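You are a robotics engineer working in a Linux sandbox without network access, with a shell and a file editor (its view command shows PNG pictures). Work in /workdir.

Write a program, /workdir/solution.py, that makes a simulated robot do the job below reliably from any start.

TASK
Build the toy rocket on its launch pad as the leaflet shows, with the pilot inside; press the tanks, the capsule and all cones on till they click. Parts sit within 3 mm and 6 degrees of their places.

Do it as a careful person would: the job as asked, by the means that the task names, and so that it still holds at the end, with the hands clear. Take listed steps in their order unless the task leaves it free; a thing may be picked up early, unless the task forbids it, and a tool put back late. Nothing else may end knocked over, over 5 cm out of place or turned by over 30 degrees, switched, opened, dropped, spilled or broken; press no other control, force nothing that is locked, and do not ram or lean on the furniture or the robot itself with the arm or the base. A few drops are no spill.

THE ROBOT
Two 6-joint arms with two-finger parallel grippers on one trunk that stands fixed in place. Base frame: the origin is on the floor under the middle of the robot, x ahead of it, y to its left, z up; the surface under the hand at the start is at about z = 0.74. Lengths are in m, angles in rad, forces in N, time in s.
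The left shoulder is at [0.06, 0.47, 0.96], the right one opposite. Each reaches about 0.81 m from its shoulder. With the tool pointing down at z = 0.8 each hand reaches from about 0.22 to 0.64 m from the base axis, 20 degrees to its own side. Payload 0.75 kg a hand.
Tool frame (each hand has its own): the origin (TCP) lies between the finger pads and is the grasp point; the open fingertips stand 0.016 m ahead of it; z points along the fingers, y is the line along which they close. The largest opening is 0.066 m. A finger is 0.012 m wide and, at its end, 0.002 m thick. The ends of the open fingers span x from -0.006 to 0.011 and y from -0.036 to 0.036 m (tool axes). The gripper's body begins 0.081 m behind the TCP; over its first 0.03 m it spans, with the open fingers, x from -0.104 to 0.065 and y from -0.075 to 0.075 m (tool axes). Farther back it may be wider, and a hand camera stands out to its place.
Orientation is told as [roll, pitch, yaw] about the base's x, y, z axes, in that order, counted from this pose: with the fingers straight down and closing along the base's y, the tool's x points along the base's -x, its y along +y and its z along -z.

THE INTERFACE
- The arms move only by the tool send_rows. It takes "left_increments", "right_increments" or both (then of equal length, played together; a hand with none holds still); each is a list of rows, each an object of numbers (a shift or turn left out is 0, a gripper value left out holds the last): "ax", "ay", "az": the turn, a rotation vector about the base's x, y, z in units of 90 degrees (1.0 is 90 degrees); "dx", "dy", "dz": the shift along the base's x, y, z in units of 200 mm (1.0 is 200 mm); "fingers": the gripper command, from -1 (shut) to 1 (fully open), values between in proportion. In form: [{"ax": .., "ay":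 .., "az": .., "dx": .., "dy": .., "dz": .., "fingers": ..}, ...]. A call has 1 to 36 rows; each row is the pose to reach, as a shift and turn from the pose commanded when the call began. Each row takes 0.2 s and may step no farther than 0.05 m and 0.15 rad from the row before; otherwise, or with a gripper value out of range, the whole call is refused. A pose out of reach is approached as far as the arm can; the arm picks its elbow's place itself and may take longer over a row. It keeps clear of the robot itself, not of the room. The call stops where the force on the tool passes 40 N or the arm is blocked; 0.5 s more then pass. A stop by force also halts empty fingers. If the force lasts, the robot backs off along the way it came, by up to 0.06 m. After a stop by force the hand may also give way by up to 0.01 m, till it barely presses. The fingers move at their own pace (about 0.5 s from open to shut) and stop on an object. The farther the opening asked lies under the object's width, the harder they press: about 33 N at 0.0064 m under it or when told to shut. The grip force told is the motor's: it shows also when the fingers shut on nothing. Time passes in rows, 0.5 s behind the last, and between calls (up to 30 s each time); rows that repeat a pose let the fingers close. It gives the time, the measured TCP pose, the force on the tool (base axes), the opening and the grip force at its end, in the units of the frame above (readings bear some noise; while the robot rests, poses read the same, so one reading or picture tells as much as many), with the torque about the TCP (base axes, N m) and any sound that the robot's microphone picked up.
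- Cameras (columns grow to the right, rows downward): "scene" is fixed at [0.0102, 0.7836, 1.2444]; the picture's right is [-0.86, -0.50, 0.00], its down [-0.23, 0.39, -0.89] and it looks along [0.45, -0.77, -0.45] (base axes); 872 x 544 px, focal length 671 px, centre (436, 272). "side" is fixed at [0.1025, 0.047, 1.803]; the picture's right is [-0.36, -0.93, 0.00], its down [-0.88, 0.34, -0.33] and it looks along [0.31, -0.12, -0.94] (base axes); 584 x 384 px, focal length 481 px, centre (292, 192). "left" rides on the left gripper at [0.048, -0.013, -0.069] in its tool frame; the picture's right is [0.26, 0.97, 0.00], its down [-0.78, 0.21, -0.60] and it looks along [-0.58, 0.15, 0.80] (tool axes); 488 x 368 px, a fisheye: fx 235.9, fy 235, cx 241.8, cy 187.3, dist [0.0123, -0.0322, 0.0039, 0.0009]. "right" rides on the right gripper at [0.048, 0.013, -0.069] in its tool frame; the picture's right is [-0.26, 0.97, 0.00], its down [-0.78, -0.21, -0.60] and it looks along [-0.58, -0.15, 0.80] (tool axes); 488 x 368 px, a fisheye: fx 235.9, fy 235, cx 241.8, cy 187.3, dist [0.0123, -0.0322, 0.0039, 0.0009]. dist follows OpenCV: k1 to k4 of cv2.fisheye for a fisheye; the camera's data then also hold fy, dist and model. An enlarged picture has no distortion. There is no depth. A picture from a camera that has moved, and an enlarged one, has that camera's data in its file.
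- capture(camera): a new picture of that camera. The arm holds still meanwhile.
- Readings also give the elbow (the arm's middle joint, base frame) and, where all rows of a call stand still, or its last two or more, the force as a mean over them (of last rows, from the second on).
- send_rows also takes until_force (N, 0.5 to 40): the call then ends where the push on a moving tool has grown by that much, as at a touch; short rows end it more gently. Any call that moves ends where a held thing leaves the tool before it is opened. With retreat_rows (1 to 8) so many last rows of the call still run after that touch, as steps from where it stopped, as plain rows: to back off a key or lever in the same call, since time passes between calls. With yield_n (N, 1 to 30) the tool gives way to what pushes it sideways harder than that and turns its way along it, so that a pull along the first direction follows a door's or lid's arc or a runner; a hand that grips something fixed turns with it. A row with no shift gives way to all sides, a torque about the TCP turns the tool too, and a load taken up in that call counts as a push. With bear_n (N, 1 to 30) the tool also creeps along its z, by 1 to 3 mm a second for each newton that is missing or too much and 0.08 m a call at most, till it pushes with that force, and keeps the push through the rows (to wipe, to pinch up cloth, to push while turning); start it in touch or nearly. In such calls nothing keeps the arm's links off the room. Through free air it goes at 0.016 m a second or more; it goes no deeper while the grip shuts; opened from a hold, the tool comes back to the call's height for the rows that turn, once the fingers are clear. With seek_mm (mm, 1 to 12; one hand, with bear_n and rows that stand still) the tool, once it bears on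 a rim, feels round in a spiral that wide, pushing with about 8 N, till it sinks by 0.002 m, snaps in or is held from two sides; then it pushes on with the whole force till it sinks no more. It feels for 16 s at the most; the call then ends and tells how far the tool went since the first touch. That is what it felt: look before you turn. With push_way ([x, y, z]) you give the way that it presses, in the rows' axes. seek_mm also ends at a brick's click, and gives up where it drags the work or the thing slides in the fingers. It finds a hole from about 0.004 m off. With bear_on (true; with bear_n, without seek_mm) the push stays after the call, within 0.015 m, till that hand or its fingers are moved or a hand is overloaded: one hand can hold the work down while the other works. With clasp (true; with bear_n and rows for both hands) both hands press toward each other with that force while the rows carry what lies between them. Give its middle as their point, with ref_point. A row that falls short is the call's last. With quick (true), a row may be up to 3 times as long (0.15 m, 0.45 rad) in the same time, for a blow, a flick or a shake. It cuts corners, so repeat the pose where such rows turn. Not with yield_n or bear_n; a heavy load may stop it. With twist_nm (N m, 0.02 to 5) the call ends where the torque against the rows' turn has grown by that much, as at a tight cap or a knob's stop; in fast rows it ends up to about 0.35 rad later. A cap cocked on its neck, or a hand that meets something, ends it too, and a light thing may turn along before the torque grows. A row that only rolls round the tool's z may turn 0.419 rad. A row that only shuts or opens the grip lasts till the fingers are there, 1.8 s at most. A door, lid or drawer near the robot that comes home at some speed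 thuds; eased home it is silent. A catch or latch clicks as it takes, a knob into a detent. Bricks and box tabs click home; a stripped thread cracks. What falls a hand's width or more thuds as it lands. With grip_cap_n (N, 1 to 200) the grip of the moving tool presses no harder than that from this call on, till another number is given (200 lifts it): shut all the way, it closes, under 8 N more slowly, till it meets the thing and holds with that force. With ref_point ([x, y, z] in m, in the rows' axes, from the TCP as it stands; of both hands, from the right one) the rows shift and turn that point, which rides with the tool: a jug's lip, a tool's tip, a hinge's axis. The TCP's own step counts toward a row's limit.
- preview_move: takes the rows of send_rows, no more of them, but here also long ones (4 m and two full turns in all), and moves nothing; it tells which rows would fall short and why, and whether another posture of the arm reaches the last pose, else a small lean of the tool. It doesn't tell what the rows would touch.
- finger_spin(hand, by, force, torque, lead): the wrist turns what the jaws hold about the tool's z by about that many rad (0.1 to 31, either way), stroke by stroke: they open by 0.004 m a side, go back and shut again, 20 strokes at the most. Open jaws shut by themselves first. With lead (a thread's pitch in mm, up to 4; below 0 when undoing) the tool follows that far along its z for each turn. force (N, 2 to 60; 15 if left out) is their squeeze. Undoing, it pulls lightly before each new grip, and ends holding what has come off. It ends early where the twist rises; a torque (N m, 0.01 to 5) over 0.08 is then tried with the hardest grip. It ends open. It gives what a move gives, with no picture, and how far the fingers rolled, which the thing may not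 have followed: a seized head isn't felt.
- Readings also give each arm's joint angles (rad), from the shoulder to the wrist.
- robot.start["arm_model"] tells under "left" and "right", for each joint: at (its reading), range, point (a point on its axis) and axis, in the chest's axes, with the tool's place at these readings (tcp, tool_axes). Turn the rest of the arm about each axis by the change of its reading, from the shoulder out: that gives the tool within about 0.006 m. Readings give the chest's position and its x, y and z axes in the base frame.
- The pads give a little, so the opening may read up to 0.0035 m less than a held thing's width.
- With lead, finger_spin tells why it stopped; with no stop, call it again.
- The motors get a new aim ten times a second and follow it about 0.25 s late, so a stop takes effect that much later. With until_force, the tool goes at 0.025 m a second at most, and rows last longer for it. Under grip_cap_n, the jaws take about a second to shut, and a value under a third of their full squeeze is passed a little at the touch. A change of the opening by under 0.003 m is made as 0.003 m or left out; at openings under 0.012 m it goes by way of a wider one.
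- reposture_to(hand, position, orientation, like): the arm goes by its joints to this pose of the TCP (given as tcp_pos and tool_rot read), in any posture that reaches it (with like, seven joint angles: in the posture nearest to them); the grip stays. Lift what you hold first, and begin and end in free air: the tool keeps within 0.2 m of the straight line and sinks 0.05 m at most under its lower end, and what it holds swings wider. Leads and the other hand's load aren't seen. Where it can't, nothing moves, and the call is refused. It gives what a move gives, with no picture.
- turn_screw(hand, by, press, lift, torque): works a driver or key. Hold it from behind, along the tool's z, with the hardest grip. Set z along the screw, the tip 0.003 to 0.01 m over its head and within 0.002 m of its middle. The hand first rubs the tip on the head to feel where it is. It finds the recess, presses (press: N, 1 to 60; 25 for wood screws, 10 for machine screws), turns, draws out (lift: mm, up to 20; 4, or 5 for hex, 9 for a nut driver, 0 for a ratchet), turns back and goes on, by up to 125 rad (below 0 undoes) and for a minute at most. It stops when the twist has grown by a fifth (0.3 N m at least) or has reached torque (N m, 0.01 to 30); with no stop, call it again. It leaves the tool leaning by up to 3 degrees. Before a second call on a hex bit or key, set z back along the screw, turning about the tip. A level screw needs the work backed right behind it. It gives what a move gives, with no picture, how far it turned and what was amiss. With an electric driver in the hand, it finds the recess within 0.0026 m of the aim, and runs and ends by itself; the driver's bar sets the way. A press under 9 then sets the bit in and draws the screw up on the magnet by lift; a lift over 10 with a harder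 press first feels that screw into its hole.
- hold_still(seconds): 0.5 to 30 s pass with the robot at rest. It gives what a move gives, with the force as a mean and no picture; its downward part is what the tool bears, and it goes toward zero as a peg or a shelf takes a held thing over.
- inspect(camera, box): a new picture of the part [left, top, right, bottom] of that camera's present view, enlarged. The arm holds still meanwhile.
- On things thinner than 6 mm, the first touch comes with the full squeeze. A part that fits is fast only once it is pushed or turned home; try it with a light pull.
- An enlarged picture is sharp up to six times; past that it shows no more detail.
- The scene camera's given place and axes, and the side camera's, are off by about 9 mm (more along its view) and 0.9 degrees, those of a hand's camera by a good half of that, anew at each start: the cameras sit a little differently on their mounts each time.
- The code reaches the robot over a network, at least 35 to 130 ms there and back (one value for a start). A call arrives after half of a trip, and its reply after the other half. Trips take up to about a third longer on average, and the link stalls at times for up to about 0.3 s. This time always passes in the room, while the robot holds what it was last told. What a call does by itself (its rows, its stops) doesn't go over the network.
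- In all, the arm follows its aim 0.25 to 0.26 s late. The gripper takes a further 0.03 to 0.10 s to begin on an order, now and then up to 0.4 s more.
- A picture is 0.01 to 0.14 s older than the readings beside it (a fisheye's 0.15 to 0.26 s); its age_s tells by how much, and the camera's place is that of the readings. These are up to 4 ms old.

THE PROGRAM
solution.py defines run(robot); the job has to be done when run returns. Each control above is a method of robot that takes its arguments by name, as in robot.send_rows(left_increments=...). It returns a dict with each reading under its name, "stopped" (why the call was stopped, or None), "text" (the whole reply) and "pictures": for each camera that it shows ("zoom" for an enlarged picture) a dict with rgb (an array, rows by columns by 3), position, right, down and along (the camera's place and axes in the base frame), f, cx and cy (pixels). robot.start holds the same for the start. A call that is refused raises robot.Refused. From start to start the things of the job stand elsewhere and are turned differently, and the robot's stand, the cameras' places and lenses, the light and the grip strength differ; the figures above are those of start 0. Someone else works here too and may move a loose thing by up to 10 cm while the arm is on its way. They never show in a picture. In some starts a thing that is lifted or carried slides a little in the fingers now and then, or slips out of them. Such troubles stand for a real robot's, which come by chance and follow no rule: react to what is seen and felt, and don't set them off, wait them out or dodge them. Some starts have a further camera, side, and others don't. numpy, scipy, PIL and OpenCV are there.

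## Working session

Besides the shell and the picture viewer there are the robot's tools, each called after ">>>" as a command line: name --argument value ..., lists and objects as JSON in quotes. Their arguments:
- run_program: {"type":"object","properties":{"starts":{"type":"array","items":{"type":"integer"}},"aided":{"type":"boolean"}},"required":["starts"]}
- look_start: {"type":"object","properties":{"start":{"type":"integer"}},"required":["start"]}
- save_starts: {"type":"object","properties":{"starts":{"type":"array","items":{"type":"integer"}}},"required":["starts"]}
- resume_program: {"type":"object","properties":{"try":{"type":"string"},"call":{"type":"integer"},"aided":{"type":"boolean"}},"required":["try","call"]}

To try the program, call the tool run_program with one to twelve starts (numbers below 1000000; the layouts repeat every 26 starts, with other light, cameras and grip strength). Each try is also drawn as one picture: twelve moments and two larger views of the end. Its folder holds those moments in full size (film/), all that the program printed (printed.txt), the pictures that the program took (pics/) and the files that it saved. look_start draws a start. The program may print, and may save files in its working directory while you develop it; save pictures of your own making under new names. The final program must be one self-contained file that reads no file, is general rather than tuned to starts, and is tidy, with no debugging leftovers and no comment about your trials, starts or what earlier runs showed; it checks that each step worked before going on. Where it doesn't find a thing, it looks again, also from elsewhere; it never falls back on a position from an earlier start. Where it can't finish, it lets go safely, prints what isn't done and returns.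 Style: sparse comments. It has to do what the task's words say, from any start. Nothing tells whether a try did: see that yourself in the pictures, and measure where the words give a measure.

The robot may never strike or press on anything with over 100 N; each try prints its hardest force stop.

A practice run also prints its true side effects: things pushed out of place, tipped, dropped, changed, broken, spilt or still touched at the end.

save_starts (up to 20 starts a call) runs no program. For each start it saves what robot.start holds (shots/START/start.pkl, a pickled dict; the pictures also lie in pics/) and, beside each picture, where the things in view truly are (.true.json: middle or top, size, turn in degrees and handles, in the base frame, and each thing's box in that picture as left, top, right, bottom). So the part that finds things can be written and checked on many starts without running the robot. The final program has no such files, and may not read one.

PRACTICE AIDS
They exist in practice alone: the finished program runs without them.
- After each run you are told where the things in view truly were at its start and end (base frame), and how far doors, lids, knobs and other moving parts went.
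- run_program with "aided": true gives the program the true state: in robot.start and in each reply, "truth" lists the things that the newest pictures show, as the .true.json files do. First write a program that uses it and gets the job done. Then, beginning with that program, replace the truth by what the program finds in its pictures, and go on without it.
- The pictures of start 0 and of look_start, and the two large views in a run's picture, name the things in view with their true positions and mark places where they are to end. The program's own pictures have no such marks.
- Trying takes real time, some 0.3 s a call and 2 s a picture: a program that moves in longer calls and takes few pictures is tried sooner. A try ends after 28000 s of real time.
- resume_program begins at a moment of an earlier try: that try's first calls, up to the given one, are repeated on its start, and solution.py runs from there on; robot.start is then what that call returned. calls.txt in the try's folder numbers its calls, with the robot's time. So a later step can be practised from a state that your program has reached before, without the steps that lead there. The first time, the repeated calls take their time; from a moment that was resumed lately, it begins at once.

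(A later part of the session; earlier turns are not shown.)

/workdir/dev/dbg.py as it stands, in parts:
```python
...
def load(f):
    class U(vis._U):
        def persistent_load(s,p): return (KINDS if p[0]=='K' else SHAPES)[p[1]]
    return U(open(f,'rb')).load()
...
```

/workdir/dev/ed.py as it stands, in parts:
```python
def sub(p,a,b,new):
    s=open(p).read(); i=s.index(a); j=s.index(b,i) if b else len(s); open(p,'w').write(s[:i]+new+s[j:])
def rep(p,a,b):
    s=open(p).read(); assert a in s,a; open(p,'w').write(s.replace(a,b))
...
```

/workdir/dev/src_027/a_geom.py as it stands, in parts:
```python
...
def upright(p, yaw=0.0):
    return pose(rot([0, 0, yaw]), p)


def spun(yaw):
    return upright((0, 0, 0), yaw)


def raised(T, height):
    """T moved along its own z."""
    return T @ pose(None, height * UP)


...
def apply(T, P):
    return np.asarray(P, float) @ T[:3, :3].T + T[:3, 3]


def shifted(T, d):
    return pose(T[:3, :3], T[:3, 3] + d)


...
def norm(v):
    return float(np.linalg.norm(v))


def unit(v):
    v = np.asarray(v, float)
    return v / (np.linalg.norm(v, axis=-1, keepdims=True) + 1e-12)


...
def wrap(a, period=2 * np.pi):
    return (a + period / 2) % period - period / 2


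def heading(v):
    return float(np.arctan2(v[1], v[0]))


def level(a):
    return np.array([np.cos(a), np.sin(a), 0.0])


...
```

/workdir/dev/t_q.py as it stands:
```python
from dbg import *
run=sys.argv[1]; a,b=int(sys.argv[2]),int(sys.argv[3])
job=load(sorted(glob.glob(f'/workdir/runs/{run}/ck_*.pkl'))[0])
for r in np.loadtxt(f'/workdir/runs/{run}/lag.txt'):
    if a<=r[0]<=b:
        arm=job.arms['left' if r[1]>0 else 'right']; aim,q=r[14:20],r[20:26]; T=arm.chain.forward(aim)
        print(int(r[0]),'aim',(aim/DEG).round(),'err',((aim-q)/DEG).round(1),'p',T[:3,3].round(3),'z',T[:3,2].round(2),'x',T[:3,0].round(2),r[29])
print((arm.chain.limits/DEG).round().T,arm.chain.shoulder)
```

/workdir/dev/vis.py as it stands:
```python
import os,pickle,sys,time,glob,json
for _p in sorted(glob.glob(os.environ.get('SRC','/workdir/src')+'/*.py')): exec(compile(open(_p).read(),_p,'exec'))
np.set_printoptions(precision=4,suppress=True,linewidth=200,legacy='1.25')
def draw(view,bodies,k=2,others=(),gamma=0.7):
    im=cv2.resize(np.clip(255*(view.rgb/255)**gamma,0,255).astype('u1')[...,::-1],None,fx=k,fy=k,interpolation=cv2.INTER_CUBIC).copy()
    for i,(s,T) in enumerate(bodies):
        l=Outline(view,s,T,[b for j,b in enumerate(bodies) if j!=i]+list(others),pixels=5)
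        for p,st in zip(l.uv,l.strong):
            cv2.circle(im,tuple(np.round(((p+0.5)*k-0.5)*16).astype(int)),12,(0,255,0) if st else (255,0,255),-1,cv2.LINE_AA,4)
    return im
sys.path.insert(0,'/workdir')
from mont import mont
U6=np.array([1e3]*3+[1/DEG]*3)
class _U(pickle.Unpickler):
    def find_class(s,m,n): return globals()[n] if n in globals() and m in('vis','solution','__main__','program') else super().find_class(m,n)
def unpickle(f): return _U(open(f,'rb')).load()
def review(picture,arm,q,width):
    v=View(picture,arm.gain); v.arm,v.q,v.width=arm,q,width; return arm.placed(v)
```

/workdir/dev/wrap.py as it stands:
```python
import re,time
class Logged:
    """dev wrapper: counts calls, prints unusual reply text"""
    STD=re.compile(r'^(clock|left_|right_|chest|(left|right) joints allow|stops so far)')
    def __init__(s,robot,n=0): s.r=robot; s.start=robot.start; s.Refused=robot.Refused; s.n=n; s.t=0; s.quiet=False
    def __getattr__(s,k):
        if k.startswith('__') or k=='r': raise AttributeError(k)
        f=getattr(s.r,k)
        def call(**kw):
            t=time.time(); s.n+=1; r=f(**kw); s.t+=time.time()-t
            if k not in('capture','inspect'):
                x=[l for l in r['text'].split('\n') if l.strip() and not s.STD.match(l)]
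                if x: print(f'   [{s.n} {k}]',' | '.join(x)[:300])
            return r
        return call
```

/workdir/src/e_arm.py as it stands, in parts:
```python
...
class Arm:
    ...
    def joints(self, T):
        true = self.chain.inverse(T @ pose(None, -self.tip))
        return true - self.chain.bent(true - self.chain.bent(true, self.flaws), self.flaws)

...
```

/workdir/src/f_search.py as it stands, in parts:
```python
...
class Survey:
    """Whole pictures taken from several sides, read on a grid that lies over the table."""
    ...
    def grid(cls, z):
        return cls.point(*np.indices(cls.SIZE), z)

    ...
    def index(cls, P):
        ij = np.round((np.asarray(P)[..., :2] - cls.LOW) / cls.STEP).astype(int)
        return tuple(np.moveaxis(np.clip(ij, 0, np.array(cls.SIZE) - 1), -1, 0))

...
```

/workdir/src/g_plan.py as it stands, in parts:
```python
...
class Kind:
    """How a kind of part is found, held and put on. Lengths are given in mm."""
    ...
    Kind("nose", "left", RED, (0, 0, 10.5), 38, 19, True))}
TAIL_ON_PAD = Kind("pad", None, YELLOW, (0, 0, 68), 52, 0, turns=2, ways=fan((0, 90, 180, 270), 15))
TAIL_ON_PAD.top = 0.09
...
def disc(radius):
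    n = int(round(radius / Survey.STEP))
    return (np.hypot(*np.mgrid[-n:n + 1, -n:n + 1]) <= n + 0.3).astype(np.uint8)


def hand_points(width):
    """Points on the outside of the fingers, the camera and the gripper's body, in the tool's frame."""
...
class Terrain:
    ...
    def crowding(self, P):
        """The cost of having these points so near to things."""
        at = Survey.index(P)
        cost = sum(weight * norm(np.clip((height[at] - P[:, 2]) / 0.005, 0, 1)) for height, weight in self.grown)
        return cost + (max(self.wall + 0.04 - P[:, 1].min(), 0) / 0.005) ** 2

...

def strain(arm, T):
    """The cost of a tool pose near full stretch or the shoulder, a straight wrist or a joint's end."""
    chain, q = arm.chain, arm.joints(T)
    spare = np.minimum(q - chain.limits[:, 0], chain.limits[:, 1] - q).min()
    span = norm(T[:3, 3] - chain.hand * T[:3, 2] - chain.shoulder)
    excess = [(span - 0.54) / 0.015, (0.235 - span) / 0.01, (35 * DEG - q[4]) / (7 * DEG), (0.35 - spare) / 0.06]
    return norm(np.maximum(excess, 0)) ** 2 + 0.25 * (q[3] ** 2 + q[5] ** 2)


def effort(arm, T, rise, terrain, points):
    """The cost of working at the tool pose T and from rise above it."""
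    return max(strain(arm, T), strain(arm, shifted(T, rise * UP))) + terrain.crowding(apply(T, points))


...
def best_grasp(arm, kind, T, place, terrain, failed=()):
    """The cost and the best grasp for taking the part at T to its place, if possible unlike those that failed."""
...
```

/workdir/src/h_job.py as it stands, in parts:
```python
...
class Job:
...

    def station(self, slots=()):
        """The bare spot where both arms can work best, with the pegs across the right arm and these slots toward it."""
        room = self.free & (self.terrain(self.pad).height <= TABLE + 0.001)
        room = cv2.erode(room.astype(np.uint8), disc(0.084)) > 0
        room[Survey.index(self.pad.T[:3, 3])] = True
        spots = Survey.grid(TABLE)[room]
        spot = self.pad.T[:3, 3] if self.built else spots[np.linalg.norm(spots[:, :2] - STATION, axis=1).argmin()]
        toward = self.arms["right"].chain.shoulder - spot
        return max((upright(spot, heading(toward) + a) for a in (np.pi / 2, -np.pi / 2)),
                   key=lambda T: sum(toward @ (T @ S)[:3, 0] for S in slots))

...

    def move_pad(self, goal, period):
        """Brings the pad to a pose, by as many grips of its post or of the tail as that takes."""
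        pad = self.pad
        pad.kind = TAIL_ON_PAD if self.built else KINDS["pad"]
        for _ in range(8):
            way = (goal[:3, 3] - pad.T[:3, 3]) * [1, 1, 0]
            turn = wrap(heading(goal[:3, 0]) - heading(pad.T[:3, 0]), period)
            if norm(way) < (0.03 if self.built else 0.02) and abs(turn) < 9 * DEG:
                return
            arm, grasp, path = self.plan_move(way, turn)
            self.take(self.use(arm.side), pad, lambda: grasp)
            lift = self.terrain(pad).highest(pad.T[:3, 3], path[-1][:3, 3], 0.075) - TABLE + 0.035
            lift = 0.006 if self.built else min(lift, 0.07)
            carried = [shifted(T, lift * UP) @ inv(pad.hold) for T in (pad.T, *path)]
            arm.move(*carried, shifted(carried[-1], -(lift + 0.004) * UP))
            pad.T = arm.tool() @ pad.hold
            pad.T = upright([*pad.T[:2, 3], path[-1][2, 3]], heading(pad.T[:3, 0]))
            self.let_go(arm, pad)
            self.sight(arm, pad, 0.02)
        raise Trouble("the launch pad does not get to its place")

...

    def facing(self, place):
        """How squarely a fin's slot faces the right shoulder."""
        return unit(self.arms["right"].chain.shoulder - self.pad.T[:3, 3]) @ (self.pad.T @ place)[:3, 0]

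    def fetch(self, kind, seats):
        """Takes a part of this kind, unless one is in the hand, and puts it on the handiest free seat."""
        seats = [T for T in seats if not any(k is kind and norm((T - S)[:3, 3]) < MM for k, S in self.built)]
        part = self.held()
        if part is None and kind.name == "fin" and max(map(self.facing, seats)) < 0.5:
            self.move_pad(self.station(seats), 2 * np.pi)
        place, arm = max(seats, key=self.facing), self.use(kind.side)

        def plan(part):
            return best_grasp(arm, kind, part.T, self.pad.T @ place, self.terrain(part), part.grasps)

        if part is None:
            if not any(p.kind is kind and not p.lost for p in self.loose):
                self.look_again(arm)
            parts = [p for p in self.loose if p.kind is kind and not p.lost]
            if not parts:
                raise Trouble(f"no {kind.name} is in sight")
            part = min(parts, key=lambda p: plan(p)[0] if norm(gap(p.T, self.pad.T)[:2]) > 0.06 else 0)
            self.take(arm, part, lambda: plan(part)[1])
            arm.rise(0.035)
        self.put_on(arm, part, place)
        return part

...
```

```bash
cd /workdir; ls runs/029_start23/film shots/23 shots/23/pics; cd dev; python - <<'E'
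from dbg import *
for r in ('029_start23','029_start25','029_start27','029_start0'):
    f=sorted(glob.glob(f'/workdir/runs/{r}/ck_*.pkl'),key=lambda f:int(f.split('_')[-1][:-4]))[0]
    j=load(f); print(r,j.wall,j.origin, j.arms['right'].chain.crook/DEG, j.arms['right'].chain.upper)
a=cv2.imread(glob.glob('/workdir/runs/029_start23/film/07*')[0]); b=cv2.imread(sorted(glob.glob('/workdir/shots/23/pics/*scene.png'))[0]); print(a.shape,b.shape)
h=544; cv2.imwrite('/workdir/v/a.png',np.hstack([cv2.resize(x,(x.shape[1]*h//x.shape[0],h)) for x in (a,b)]))
E
```

```text
runs/029_start23/film:
00_0s.png
01_28s.png
02_113s.png
03_147s.png
04_187s.png
05_264s.png
06_331s.png
07_461s.png
08_571s.png
09_705s.png
10_981s.png
11_1046s.png

shots/23:
pics
start.pkl

shots/23/pics:
000_left.json
000_left.png
000_left.true.json
000_right.json
000_right.png
000_right.true.json
000_scene.json
000_scene.png
000_scene.true.json
000_side.json
000_side.png
000_side.true.json
029_start23 -0.48449999999999993 [0.5764 0.0996 0.7395] 11.232367385562902 0.30584515690133135
029_start25 -0.4724999999999999 [0.5779 0.1053 0.7396] 11.221955056778533 0.30582597992976335
029_start27 -0.5865 [0.6011 0.0311 0.7393] 11.228652701606643 0.30582521151795183
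029_start0 -0.6375 [ 0.4622 -0.0679  0.7394] 11.229714565921835 0.305885305302494
(400, 640, 3) (544, 872, 3)
```

View /workdir/v/a.png

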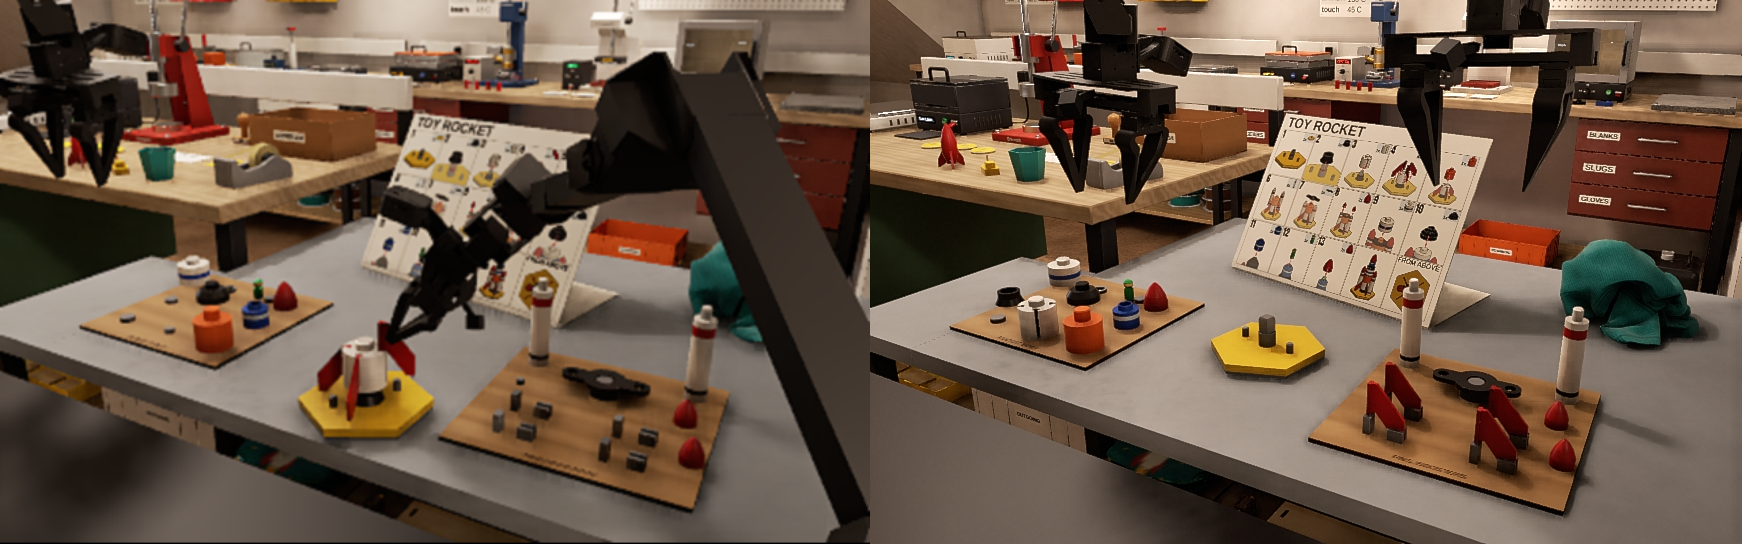

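```bash
cd /workdir; python - <<'E'
import cv2,numpy as np,glob
ims=[cv2.imread(f) for f in ('shots/23/pics/000_side.png','shots/25/pics/000_side.png','shots/23/pics/000_right.png')]
ims=[x for x in ims if x is not None]
fs=sorted(glob.glob('runs/029_start23/pics/*right.png'))[:6]
ims+=[cv2.imread(f) for f in fs]
ims=[cv2.resize(x,(584,420)) for x in ims]
while len(ims)%3: ims.append(ims[0]*0)
cv2.imwrite('v/a.png',np.vstack([np.hstack(ims[k:k+3]) for k in range(0,len(ims),3)]))
E
```

```text
(no output)
```

View /workdir/v/a.png

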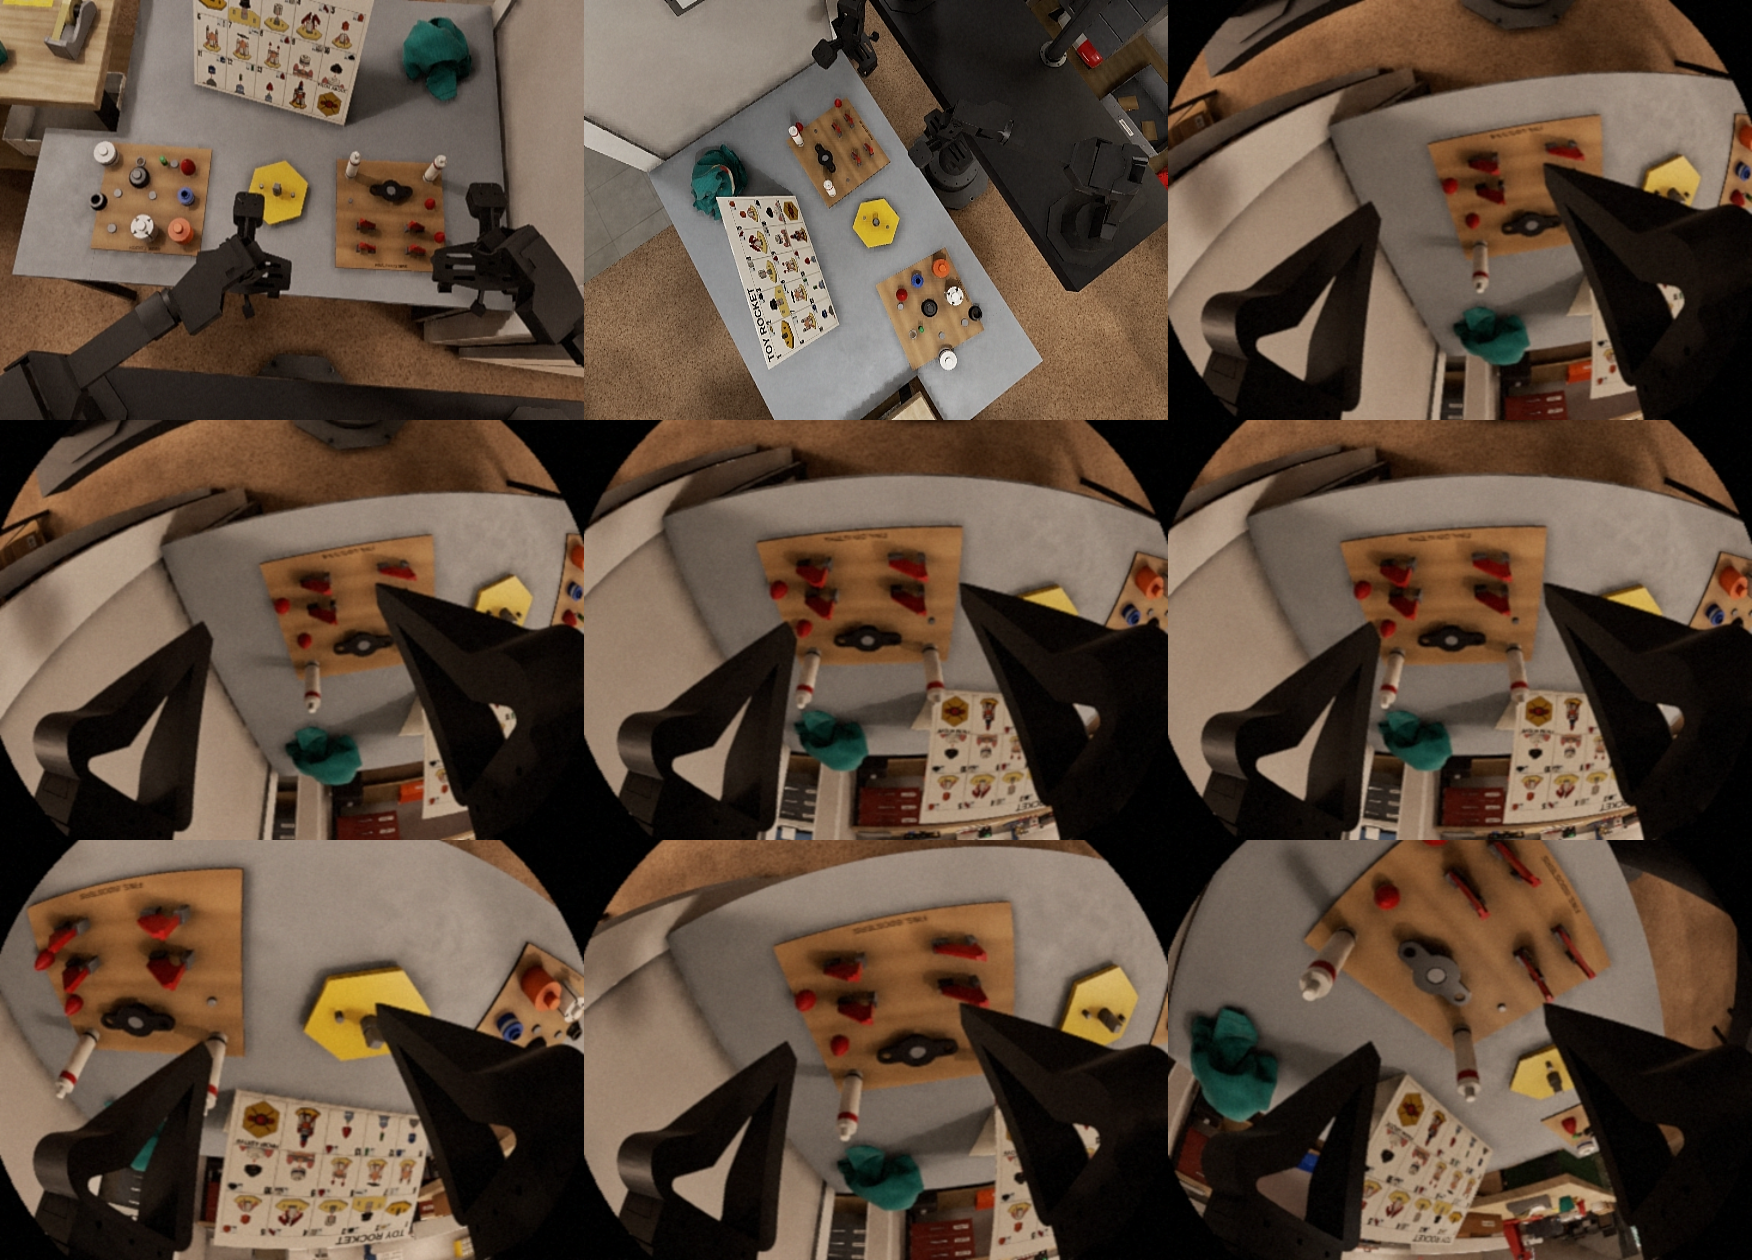

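```bash
cd /workdir; awk '/^== tail/{c=1} c' runs/029_start25/log.txt | grep -v "plan fin" | head -42 | cut -c1-150; cd dev; python t_q.py 029_start25 97 122 | cut -c1-170; grep -A14 "Trouble: the fin is not" ../runs/029_start25/log.txt | grep -v plan| cut -c1-150;  grep -B14 "Trouble: the fin is not" ../runs/029_start25/log.txt | grep -v plan| cut -c1-150
```

```text
== tail call 96 cpu 47 wall 310 mem 255
   [98 send_rows] the right upper arm leant on something, up to 7 N
     sight fin 0.59 [ 0.   4.3  2.5 -0.8  0.3  0.2]
   [100 send_rows] the right upper arm leant on something, up to 29 N
     sight fin 0.45 [ 0.3  0.7 -2.5 -1.4  0.3  0.2]
   [102 send_rows] the right upper arm leant on something, up to 20 N
     sight fin 0.47 [-0.  -0.8  1.8  0.1  0.  -0.2]
   [104 send_rows] the right upper arm leant on something, up to 17 N
     sight fin 0.45 [ 0.1  0.   0.2  0.3 -2.2 -0.3]
   [106 send_rows] the right upper arm leant on something, up to 19 N
     sight fin 0.47 [ 0.6  0.3 -0.2 -0.2 -0.2 -0.1]
   [108 send_rows] the right upper arm leant on something, up to 18 N
   [109 send_rows] the right upper arm leant on something, up to 19 N
Trouble: the fingers did not close on the fin.
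   [110 send_rows] the right upper arm leant on something, up to 19 N
     sight fin 0.49 [ 3.6  9.  -6.7 -0.9 -0.8 -1.2]
     sight fin 0.47 [ 0.4 -0.6  0.   0.3 -0.4  0. ]
     sight fin 0.40 [-0.1  0.2  0.4 -0.6  0.5  0.7]
     sight fin 0.40 [-0.3  4.7 -3.3 -0.4  0.7  1.4]
     sight fin 0.44 [-0.4  1.3  0.1 -0.1  0.   0. ]
Trouble: the fingers did not close on the fin.
     sight fin 0.72 [0.9 4.2 0.6 0.1 0.3 3. ]
     sight fin 0.72 [-0.4 -0.3 -0.2  0.   0.2  0.1]
     sight fin 0.49 [ 3.4  0.8 -0.2 -0.7 -0.4 -3.8]
       0.68 0.70 [ 5.8 -1.9 90.6 -0.5 -0.2  3.2] [0.4 2.7 4.7]
       0.66 0.73 [ 2.1  0.3 52.4 -0.   0.1  0. ] [0.6 0.4 1.9]
       0.64 0.73 [-0.4  0.1 45.6  0.  -0.1 -0.1] [1.5 2.7 1.8]
     enter
       0.58 0.73 [ 0.2  0.  32.7  0.1  0.   0.1] [1.4 1.  2.1]
     down
       0.55 0.71 [ 0.6  0.6 22.3  0.1 -0.4 -0.3] [2.3 1.4 2.5]
     check [-0.3 -0.6  0.4 -0.1 -0.3 -0.4] 0.74 0.63
== fin call 148 cpu 54 wall 389 mem 255
     sight fin 0.69 [ 2.5  4.7 -1.4  0.5  0.7 -0.5]
     sight fin 0.44 [ 3.   1.9 -2.4 -1.2 -0.1 -3.4]
     sight fin 0.42 [ 0.7 -0.2 -0.1  0.1 -0.4 -0.3]
       0.71 0.72 [ 1.1  0.2 94.1  0.2  1.1  0.4] [0.  0.4 1.7]
       0.66 0.74 [ 0.1 -0.9 56.8 -0.3  0.2  0. ] [1.1 2.3 2.4]
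       0.64 0.75 [ 0.5  0.4 44.   0.3  0.1 -0.1] [0.9 1.1 1.7]
       0.66 0.75 [-0.3 -0.6 44.5 -0.1 -0.2  0. ] [1.2 3.3 3. ]
     enter
       0.64 0.74 [-0.2 -0.5 34.2 -0.2 -0.3  0.1] [1.1 1.6 2. ]
97 aim [-34. -21. 117.   2.  75. -34.] err [ 0.9 -1.  -0.2  0.2 -0.1  0.4] p [0.293 0.323 1.029] z [ 0.14 -0.04 -0.99] x [-0.99  0.   -0.14] 0.0659
98 aim [  12.   39.   84.   49.   63. -106.] err [-0.5 -0.2  0.1  0.4 -0.3 -0.2] p [ 0.522 -0.233  0.843] z [-0.07  0.67 -0.74] x [ 0.01 -0.74 -0.68] 0.0261
100 aim [  13.   44.   83.   51.   60. -109.] err [-1.8  0.3  0.2  0.5 -0.1 -0.5] p [ 0.522 -0.227  0.802] z [-0.08  0.66 -0.74] x [ 0.01 -0.74 -0.67] 0.0261
102 aim [  13.   45.   82.   49.   60. -107.] err [-1.7  0.1  0.1  0.4 -0.2 -0.4] p [ 0.522 -0.228  0.796] z [-0.09  0.65 -0.76] x [-0.   -0.76 -0.65] 0.0261
104 aim [  13.   45.   83.   49.   59. -107.] err [-2.2 -0.1  0.   0.5 -0.  -0.3] p [ 0.523 -0.232  0.797] z [-0.08  0.65 -0.76] x [-0.01 -0.76 -0.65] 0.0261
106 aim [  12.   44.   85.   51.   57. -110.] err [-2.3 -0.   0.2  0.4 -0.1 -0.3] p [ 0.523 -0.234  0.799] z [-0.05  0.66 -0.75] x [ 0.01 -0.75 -0.66] 0.0261
108 aim [  12.   44.   85.   51.   57. -110.] err [-2.2 -0.   0.1  0.3  0.1 -0.3] p [ 0.523 -0.234  0.799] z [-0.05  0.66 -0.75] x [ 0.01 -0.75 -0.66] 0.0074
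109 aim [  12.   44.   85.   51.   57. -110.] err [-2.2 -0.  -0.   0.1  0.1  0. ] p [ 0.523 -0.234  0.799] z [-0.05  0.66 -0.75] x [ 0.01 -0.75 -0.66] 0.0261
110 aim [  15.   36.   84.   46.   62. -102.] err [ 0.4 -2.  -1.  -0.4  0.4  0.8] p [ 0.514 -0.218  0.864] z [-0.07  0.64 -0.76] x [ 0.03 -0.76 -0.65] 0.0261
111 aim [  14.   31.  100.   53.   55. -110.] err [-0.3 -0.4  0.1  0.4 -0.1 -0.3] p [ 0.468 -0.233  0.843] z [-0.05  0.66 -0.75] x [-0.02 -0.75 -0.66] 0.0261
113 aim [  16.   31.  100.   54.   52. -109.] err [-0.3 -0.4  0.   0.1 -0.   0. ] p [ 0.469 -0.221  0.837] z [-0.02  0.65 -0.76] x [-0.03 -0.76 -0.65] 0.0261
115 aim [  16.   37.  101.   59.   49. -117.] err [-0.3 -0.4  0.1  0.5  0.1 -0.6] p [ 0.471 -0.222  0.794] z [-0.02  0.66 -0.75] x [-0.02 -0.75 -0.66] 0.0261
117 aim [  16.   37.  100.   57.   50. -115.] err [-0.4 -0.3 -0.2  0.2  0.2 -0.1] p [ 0.47  -0.22   0.795] z [-0.04  0.65 -0.76] x [-0.01 -0.76 -0.65] 0.0261
119 aim [  16.   38.   97.   55.   51. -113.] err [-0.3 -0.3 -0.1  0.2 -0.1 -0.4] p [ 0.472 -0.216  0.792] z [-0.06  0.65 -0.76] x [-0.01 -0.76 -0.65] 0.0261
121 aim [  16.   38.   97.   55.   51. -113.] err [-0.4 -0.4 -0.1  0.4 -0.1 -0.5] p [ 0.472 -0.216  0.792] z [-0.06  0.65 -0.76] x [-0.01 -0.76 -0.65] 0.0074
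122 aim [  16.   38.   97.   55.   51. -113.] err [-0.4 -0.4 -0.2  0.2  0.2 -0.1] p [ 0.472 -0.216  0.792] z [-0.06  0.65 -0.76] x [-0.01 -0.76 -0.65] 0.0265
[[-175. -104.    2. -175. -105. -175.]
 [ 175.   70.  178.  175.  126.  175.]] [ 0.06 -0.47  0.96]
Trouble: the fin is not where it was.
     sight fin 0.56 [-0.6 -0.9  6.3 -0.3  0.6 -0.3]
     sight fin 0.58 [ 0.   1.1 -0.4 -0.1  0.1  0. ]
     sight fin 0.43 [ 3.4  1.1 -1.9 -0.3 -0.3 -4. ]
       0.73 0.63 [ 3.6 -0.3 90.3  0.6  0.8  2.4] [-4.3 -1.8  1.7]
       0.71 0.64 [ 0.9 -1.  52.4 -0.1 -1.7  0.7] [1.6 1.9 2.9]
       0.68 0.64 [ 0.6 -0.1 44.6 -0.1 -0.4  0.3] [2.1 2.2 2.2]
       0.70 0.64 [ 0.2 -0.8 46.2 -0.2  0.   0. ] [1.7 2.5 3.6]
       0.67 0.63 [-1.   1.  42.9  0.   0.4 -0.2] [2.2 0.9 3.4]
       0.70 0.64 [-0.5 -0.4 46.9 -0.1  0.7  0.2] [2.3 2.3 2.1]
     enter
       0.63 0.62 [ 1.3 -0.1 31.6 -0.4 -0.   0.3] [0.7 0.9 1.4]
       0.67 0.66 [-0.2  0.2 45.2 -0.1  0.1 -0.1] [0.5 3.  2.4]
     enter
       0.64 0.65 [-1.2  0.1 34.4 -0.2  0.4  0. ] [-1.5  0.1  5.2]
     down
       0.65 0.65 [-1.5  0.1 34.2 -0.3  0.4 -0.2] [-3.4 -1.8  8.5]
     wiggle
       0.62 0.63 [ 1.1  0.5 20.5  0.1 -0.7 -1.2] [2.8 5.1 2.5]
     check [-0.3  0.9 -0.3  0.4 -0.6  0.7] 0.67 0.63
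== fin call 237 cpu 72 wall 594 mem 255
     sight fin 0.53 [  6.5   2.2 -14.7  -0.8  -1.4  -1.4]
     sight fin 0.43 [ 1.3 -3.8 -2.8  0.1 -1.3  0.7]
Trouble: the fin is not where it was.
```

```bash
cd /workdir/dev; cp -r ../src src_029; cat > /tmp/x.py <<'E'
from ed import *
rep(G,'''def strain(arm, T):
    """The cost of a tool pose near full stretch or the shoulder, a straight wrist or a joint's end."""
''','''def strain(arm, T, wall):
    """The cost of a tool pose near full stretch, the shoulder or a joint's end, or with the elbow near the wall."""
''')
rep(G,'''    excess = [(span - 0.54) / 0.015, (0.235 - span) / 0.01, (35 * DEG - q[4]) / (7 * DEG), (0.35 - spare) / 0.06]
''','''    elbow = chain.shoulder + chain.upper * np.sin(q[1] + chain.crook) * level(q[0] + arm.flaws[0])
    excess = [(span - 0.54) / 0.015, (0.235 - span) / 0.01, (35 * DEG - q[4]) / (7 * DEG), (0.35 - spare) / 0.06,
              (0.082 - np.hypot(max(0.25 - elbow[0], 0), elbow[1] - wall)) / 0.0025]
''')
rep(G,'''    return max(strain(arm, T), strain(arm, shifted(T, rise * UP))) + terrain.crowding(apply(T, points))
''','''    return max(strain(arm, S, terrain.wall) for S in (T, shifted(T, rise * UP))) + terrain.crowding(apply(T, points))
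''')
rep(G,'''TAIL_ON_PAD = Kind(''','''ROUND_POST = Kind("pad", None, YELLOW, (0, 0, 30), 22, 0, turns=2)
TAIL_ON_PAD = Kind(''')
sub(J,'    def station(self','    def move_pad','''    def station(self):
        """The bare spot where both arms can work best, with the pegs across the right arm's way."""
        room = self.free & (self.terrain(self.pad).height <= TABLE + 0.001)
        room = cv2.erode(room.astype(np.uint8), disc(0.084)) > 0
        room[Survey.index(self.pad.T[:3, 3])] = True
        spots = Survey.grid(TABLE)[room]
        spot = spots[np.linalg.norm(spots[:, :2] - STATION, axis=1).argmin()]
        return upright(spot, heading(self.arms["right"].chain.shoulder - spot) + np.pi / 2)

    def plan_move(self, kind, way, turn):
        """The cost, arm, grasp and path that take the pad easiest and farthest by this way and turn."""
        pad, whole, terrain, options = self.pad, self.terrain(), self.terrain(self.pad), []
        points = hand_points(kind.opening)
        for arm in self.arms.values():
            grasps = [kind.grasp(tilt * DEG, w) for tilt in range(10, 55, 8) for w in kind.ways]
            firsts = [effort(arm, pad.T @ grasp, 0.04, whole, points) for grasp in grasps]
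            for k in np.argsort(firsts)[:24]:
                for s, t in itertools.product((1, 0.5) if norm(way) > 0.04 else (1,), (1, 0.5, 0.25, 0)):
                    if t == 0 and norm(way) < 0.04:
                        continue
                    path = [shifted(pad.T, f * s * way) @ spun(f * t * turn) for f in np.arange(1, 7) / 6]
                    cost = max(effort(arm, T @ grasps[k], 0.04, terrain, points) for T in path[1::2])
                    left = 60 * (1 - s) * norm(way) + 3 * (1 - t) * abs(turn) + 3 * (s * t < 1)
                    options.append((firsts[k] + cost + left, arm, grasps[k], path))
        print(f"     move {kind.width} {min(o[0] for o in options):.1f} {way.round(3)} {turn/DEG:.0f}")  # dbg
        return min(options, key=lambda o: o[0])

''')
rep(J,'''        pad.kind = TAIL_ON_PAD if self.built else KINDS["pad"]
        for _ in range(8):
''','''        for _ in range(8):
''')
rep(J,'''            arm, grasp, path = self.plan_move(way, turn)
''','''            for pad.kind in [TAIL_ON_PAD] if self.built else [KINDS["pad"], ROUND_POST]:
                cost, arm, grasp, path = self.plan_move(pad.kind, way, turn)
                if cost < 20:
                    break
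''')
sub(J,'    def facing(self','    def fetch','''    def facing(self, T):
        """How squarely the x axis of a pose on the pad points at the right shoulder."""
        return unit((self.arms["right"].chain.shoulder - self.pad.T[:3, 3]) * [1, 1, 0]) @ T[:3, 0]

    def present(self, kind, seats, least, most):
        """Turns the pad, if need be, till one of these seats, or better two, face the right arm within its reach."""
        def trouble(place):
            spots = [raised(place, kind.entry) @ kind.grasp(30 * DEG, way) for way in kind.ways]
            return (min(strain(self.arms["right"], T, self.wall) for T in spots)
                    + 100 * (not least <= self.facing(place) <= most))

        def cost(turn):
            first, *rest = sorted(trouble(self.pad.T @ spun(turn) @ seat) for seat in seats)
            return first + sum(min(second, 5) for second in rest[:1]) + 4 * (turn != 0) + 0.2 * abs(turn)

        turns = [0.0] + [sign * a * DEG for a in range(12, 181, 6) for sign in (-1, 1)]
        print(f"     present {cost(0.0):.1f} {min(map(cost, turns)):.1f} {min(turns, key=cost)/DEG:.0f}")  # dbg
        self.move_pad(self.pad.T @ spun(min(turns, key=cost)), 2 * np.pi)

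''')
rep(J,'''        if part is None and kind.name == "fin" and max(map(self.facing, seats)) < 0.5:
            self.move_pad(self.station(seats), 2 * np.pi)
        place, arm = max(seats, key=self.facing), self.use(kind.side)
''','''        if part is None and kind.name == "fin":
            self.present(kind, seats, 0.5, 1.0)
        if part is None and kind.name == "fuel":
            self.present(KINDS["yoke"], dict(STEPS)["yoke"], -0.55, 0.55)
        place, arm = max(seats, key=lambda seat: self.facing(self.pad.T @ seat)), self.use(kind.side)
''')
E
PYTHONPATH=. python /tmp/x.py; cat ed.py; cat > t_pres.py <<'E'
import sys; from dbg import *
allb=[(KINDS[n],s) for n,ss in STEPS for s in ss]
for run in sys.argv[1:]:
    fs=sorted(glob.glob(f'/workdir/runs/{run}/ck_*.pkl'),key=lambda f:int(f.split('_')[-1][:-4]))
    job=load(fs[0]); goal=job.station(); pad=job.pad
    print('=====',run,pad.T[:2,3].round(3),goal[:2,3].round(3),round(job.wall,3))
    way=(goal[:3,3]-pad.T[:3,3])*[1,1,0]; turn=wrap(heading(goal[:3,0])-heading(pad.T[:3,0]),np.pi)
    for k in (KINDS['pad'],ROUND_POST):
        c,arm,G,path=job.plan_move(k,way,turn); print('       ',arm.side,round(-np.arcsin(G[2,0])/DEG))
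    pad.T=goal; job.built=allb[:2]; arm=job.arms['right']
    job.loose=[p for p in job.loose if p.kind.name not in('bell','tail')]
    def mp(goal,per):
        turn=wrap(heading(goal[:3,0])-heading(pad.T[:3,0]),per)
        if abs(turn)>.1:
            c,a,G,path=job.plan_move(TAIL_ON_PAD,np.zeros(3),turn); print('       ',a.side,round(-np.arcsin(G[2,0])/DEG),round(wrap(heading(path[-1][:3,0])-heading(pad.T[:3,0]),per)/DEG))
        pad.T=goal
    job.move_pad=mp
    for name,ss in STEPS[2:7]:
        kind=KINDS[name]
        for _ in ss:
            seats=[T for T in ss if not any(k is kind and norm((T-S)[:3,3])<MM for k,S in job.built)]
            if name=='fin': job.present(kind,seats,.5,1.)
            if name=='fuel': job.present(KINDS['yoke'],dict(STEPS)['yoke'],-.55,.55)
            place=max(seats,key=lambda s:job.facing(pad.T@s)); a=job.arms[kind.side]
            opts=[(best_grasp(a,kind,p.T,pad.T@place,job.terrain(p)),p) for p in job.loose if p.kind is kind]
            (c,G),p=min(opts,key=lambda o:o[0][0]); job.loose.remove(p); job.built=job.built+[(kind,place)]
            print(f'  {name} {c:.1f} tilt {-np.arcsin(G[2,0])/DEG:.0f} q {(a.joints(p.T@G)/DEG).round()} facing {np.arccos(job.facing(pad.T@place))/DEG:.0f}')
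E
time python t_pres.py 029_start25 029_start27 029_start0
```

```text
def sub(p,a,b,new):
    s=open(p).read(); i=s.index(a); j=s.index(b,i) if b else len(s); open(p,'w').write(s[:i]+new+s[j:])
def rep(p,a,b):
    s=open(p).read(); assert a in s,a; open(p,'w').write(s.replace(a,b))
J,A,G,F,D,C,B=['/workdir/src/'+n+'.py' for n in('h_job','e_arm','g_plan','f_search','d_vision','c_models','b_shapes')]
===== 029_start25 [0.578 0.105] [0.441 0.054] -0.472
     move 0.016 5.3 [-0.137 -0.051  0.   ] 17
        left 26
     move 0.022 3.8 [-0.137 -0.051  0.   ] 17
        left 26
     present 5.6 5.6 0
  fin 18.6 tilt 42 q [ 26.  50.  72.  48.  55. -95.] facing 45
     present 7.9 7.9 0
  fin 19.3 tilt 35 q [ 31.  41.  86.  44.  46. -88.] facing 45
     present 320.7 9.5 -126
     move 0.052000000000000005 10.4 [0. 0. 0.] -126
        left 18 -126
  fin 17.8 tilt 21 q [ 20.  43.  79.  24.  57. -85.] facing 9
     present 206.2 4.3 -90
     move 0.052000000000000005 5.4 [0. 0. 0.] -90
        left 18 -90
  fin 18.2 tilt 21 q [ 23.  34.  94.  25.  49. -83.] facing 9
     present 102.9 8.6 66
     move 0.052000000000000005 5.2 [0. 0. 0.] 66
        left 18 66
  fuel 0.5 tilt 14 q [-21.  29. 109.  12.  32. -48.] facing 60
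  booster 2.3 tilt 35 q [20. 40. 72. -9. 36. 12.] facing 60
  booster 11.5 tilt 49 q [ 36.  53.  55. -14.  27.  18.] facing 60
  yoke 73.9 tilt 49 q [ 15.  68.  44.  52.  69. -97.] facing 60
  cone 3.9 tilt 28 q [ 19.  49.  73. -20.  39.  67.] facing 60
  cone 7.8 tilt 42 q [ 40.  44.  93. -50.  65. 133.] facing 60
===== 029_start27 [0.601 0.031] [ 0.426 -0.006] -0.586
     move 0.016 61.3 [-0.175 -0.037  0.   ] 45
        left 34
     move 0.022 20.9 [-0.175 -0.037  0.   ] 45
        left 42
     present 1.0 1.0 0
  fin 17.3 tilt 21 q [ 27.  42.  80.  21.  47. -70.] facing 45
     present 5.5 5.2 78
     move 0.052000000000000005 9.3 [0. 0. 0.] 78
        left 26 78
  fin 17.3 tilt 21 q [ 29.  35.  94.  27.  41. -74.] facing 33
     present 5.6 5.3 90
     move 0.052000000000000005 10.0 [0. 0. 0.] 90
        right 26 90
  fin 17.5 tilt 21 q [ 16.  27. 109.  28.  39. -88.] facing 33
     present 0.6 0.6 0
  fin 18.5 tilt 21 q [ 13.  33.  97.  27.  44. -90.] facing 57
     present 0.4 0.4 0
  fuel 0.4 tilt 21 q [-26.  35.  98. -28.  35.  68.] facing 102
  booster 2.4 tilt 28 q [ 14.  33.  83. -12.  35.  23.] facing 102
  booster 4.1 tilt 35 q [28. 46. 61.  1. 36. -2.] facing 102
  yoke 5.5 tilt 28 q [ 17.  46.  80.  28.  34. -58.] facing 102
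  cone 4.9 tilt 28 q [ 27.  51.  71.  24.  34. -49.] facing 102
  cone 4.1 tilt 21 q [  -1.   30.  114.   34.   34. -104.] facing 102
===== 029_start0 [ 0.462 -0.068] [ 0.39  -0.021] -0.638
     move 0.016 4.1 [-0.072  0.047  0.   ] 45
        right 18
     move 0.022 3.3 [-0.072  0.047  0.   ] 45
        right 10
     present 1.1 1.1 0
  fin 17.9 tilt 21 q [  19.   29.  107.   28.   49. -109.] facing 45
     present 5.6 5.4 78
     move 0.052000000000000005 5.7 [0. 0. 0.] 78
        right 18 78
  fin 26.9 tilt 14 q [ 24.  20. 120.  20.  41. -98.] facing 33
     present 5.7 5.4 90
     move 0.052000000000000005 6.1 [0. 0. 0.] 90
        right 10 90
  fin 27.0 tilt 14 q [   7.   19.  122.   14.   41. -109.] facing 33
     present 0.7 0.7 0
  fin 27.5 tilt 14 q [   6.   27.  108.   16.   49. -112.] facing 57
     present 0.5 0.5 0
  fuel 0.6 tilt 21 q [-35.  29. 112. -31.  35.  83.] facing 102
  booster 1.3 tilt 21 q [29. 31. 85. -1. 45. -5.] facing 102
  booster 1.5 tilt 21 q [ 9. 27. 92. -7. 41.  9.] facing 102
  yoke 5.9 tilt 28 q [  9.  38.  98.  38.  42. -99.] facing 102
  cone 2.5 tilt 14 q [ 30.  36.  99.   4.  33. -24.] facing 102
  cone 3.7 tilt 21 q [  35.   23.  126.   15.   34. -134.] facing 102
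real	0m13.884s
user	0m13.083s
sys	0m0.146s
```

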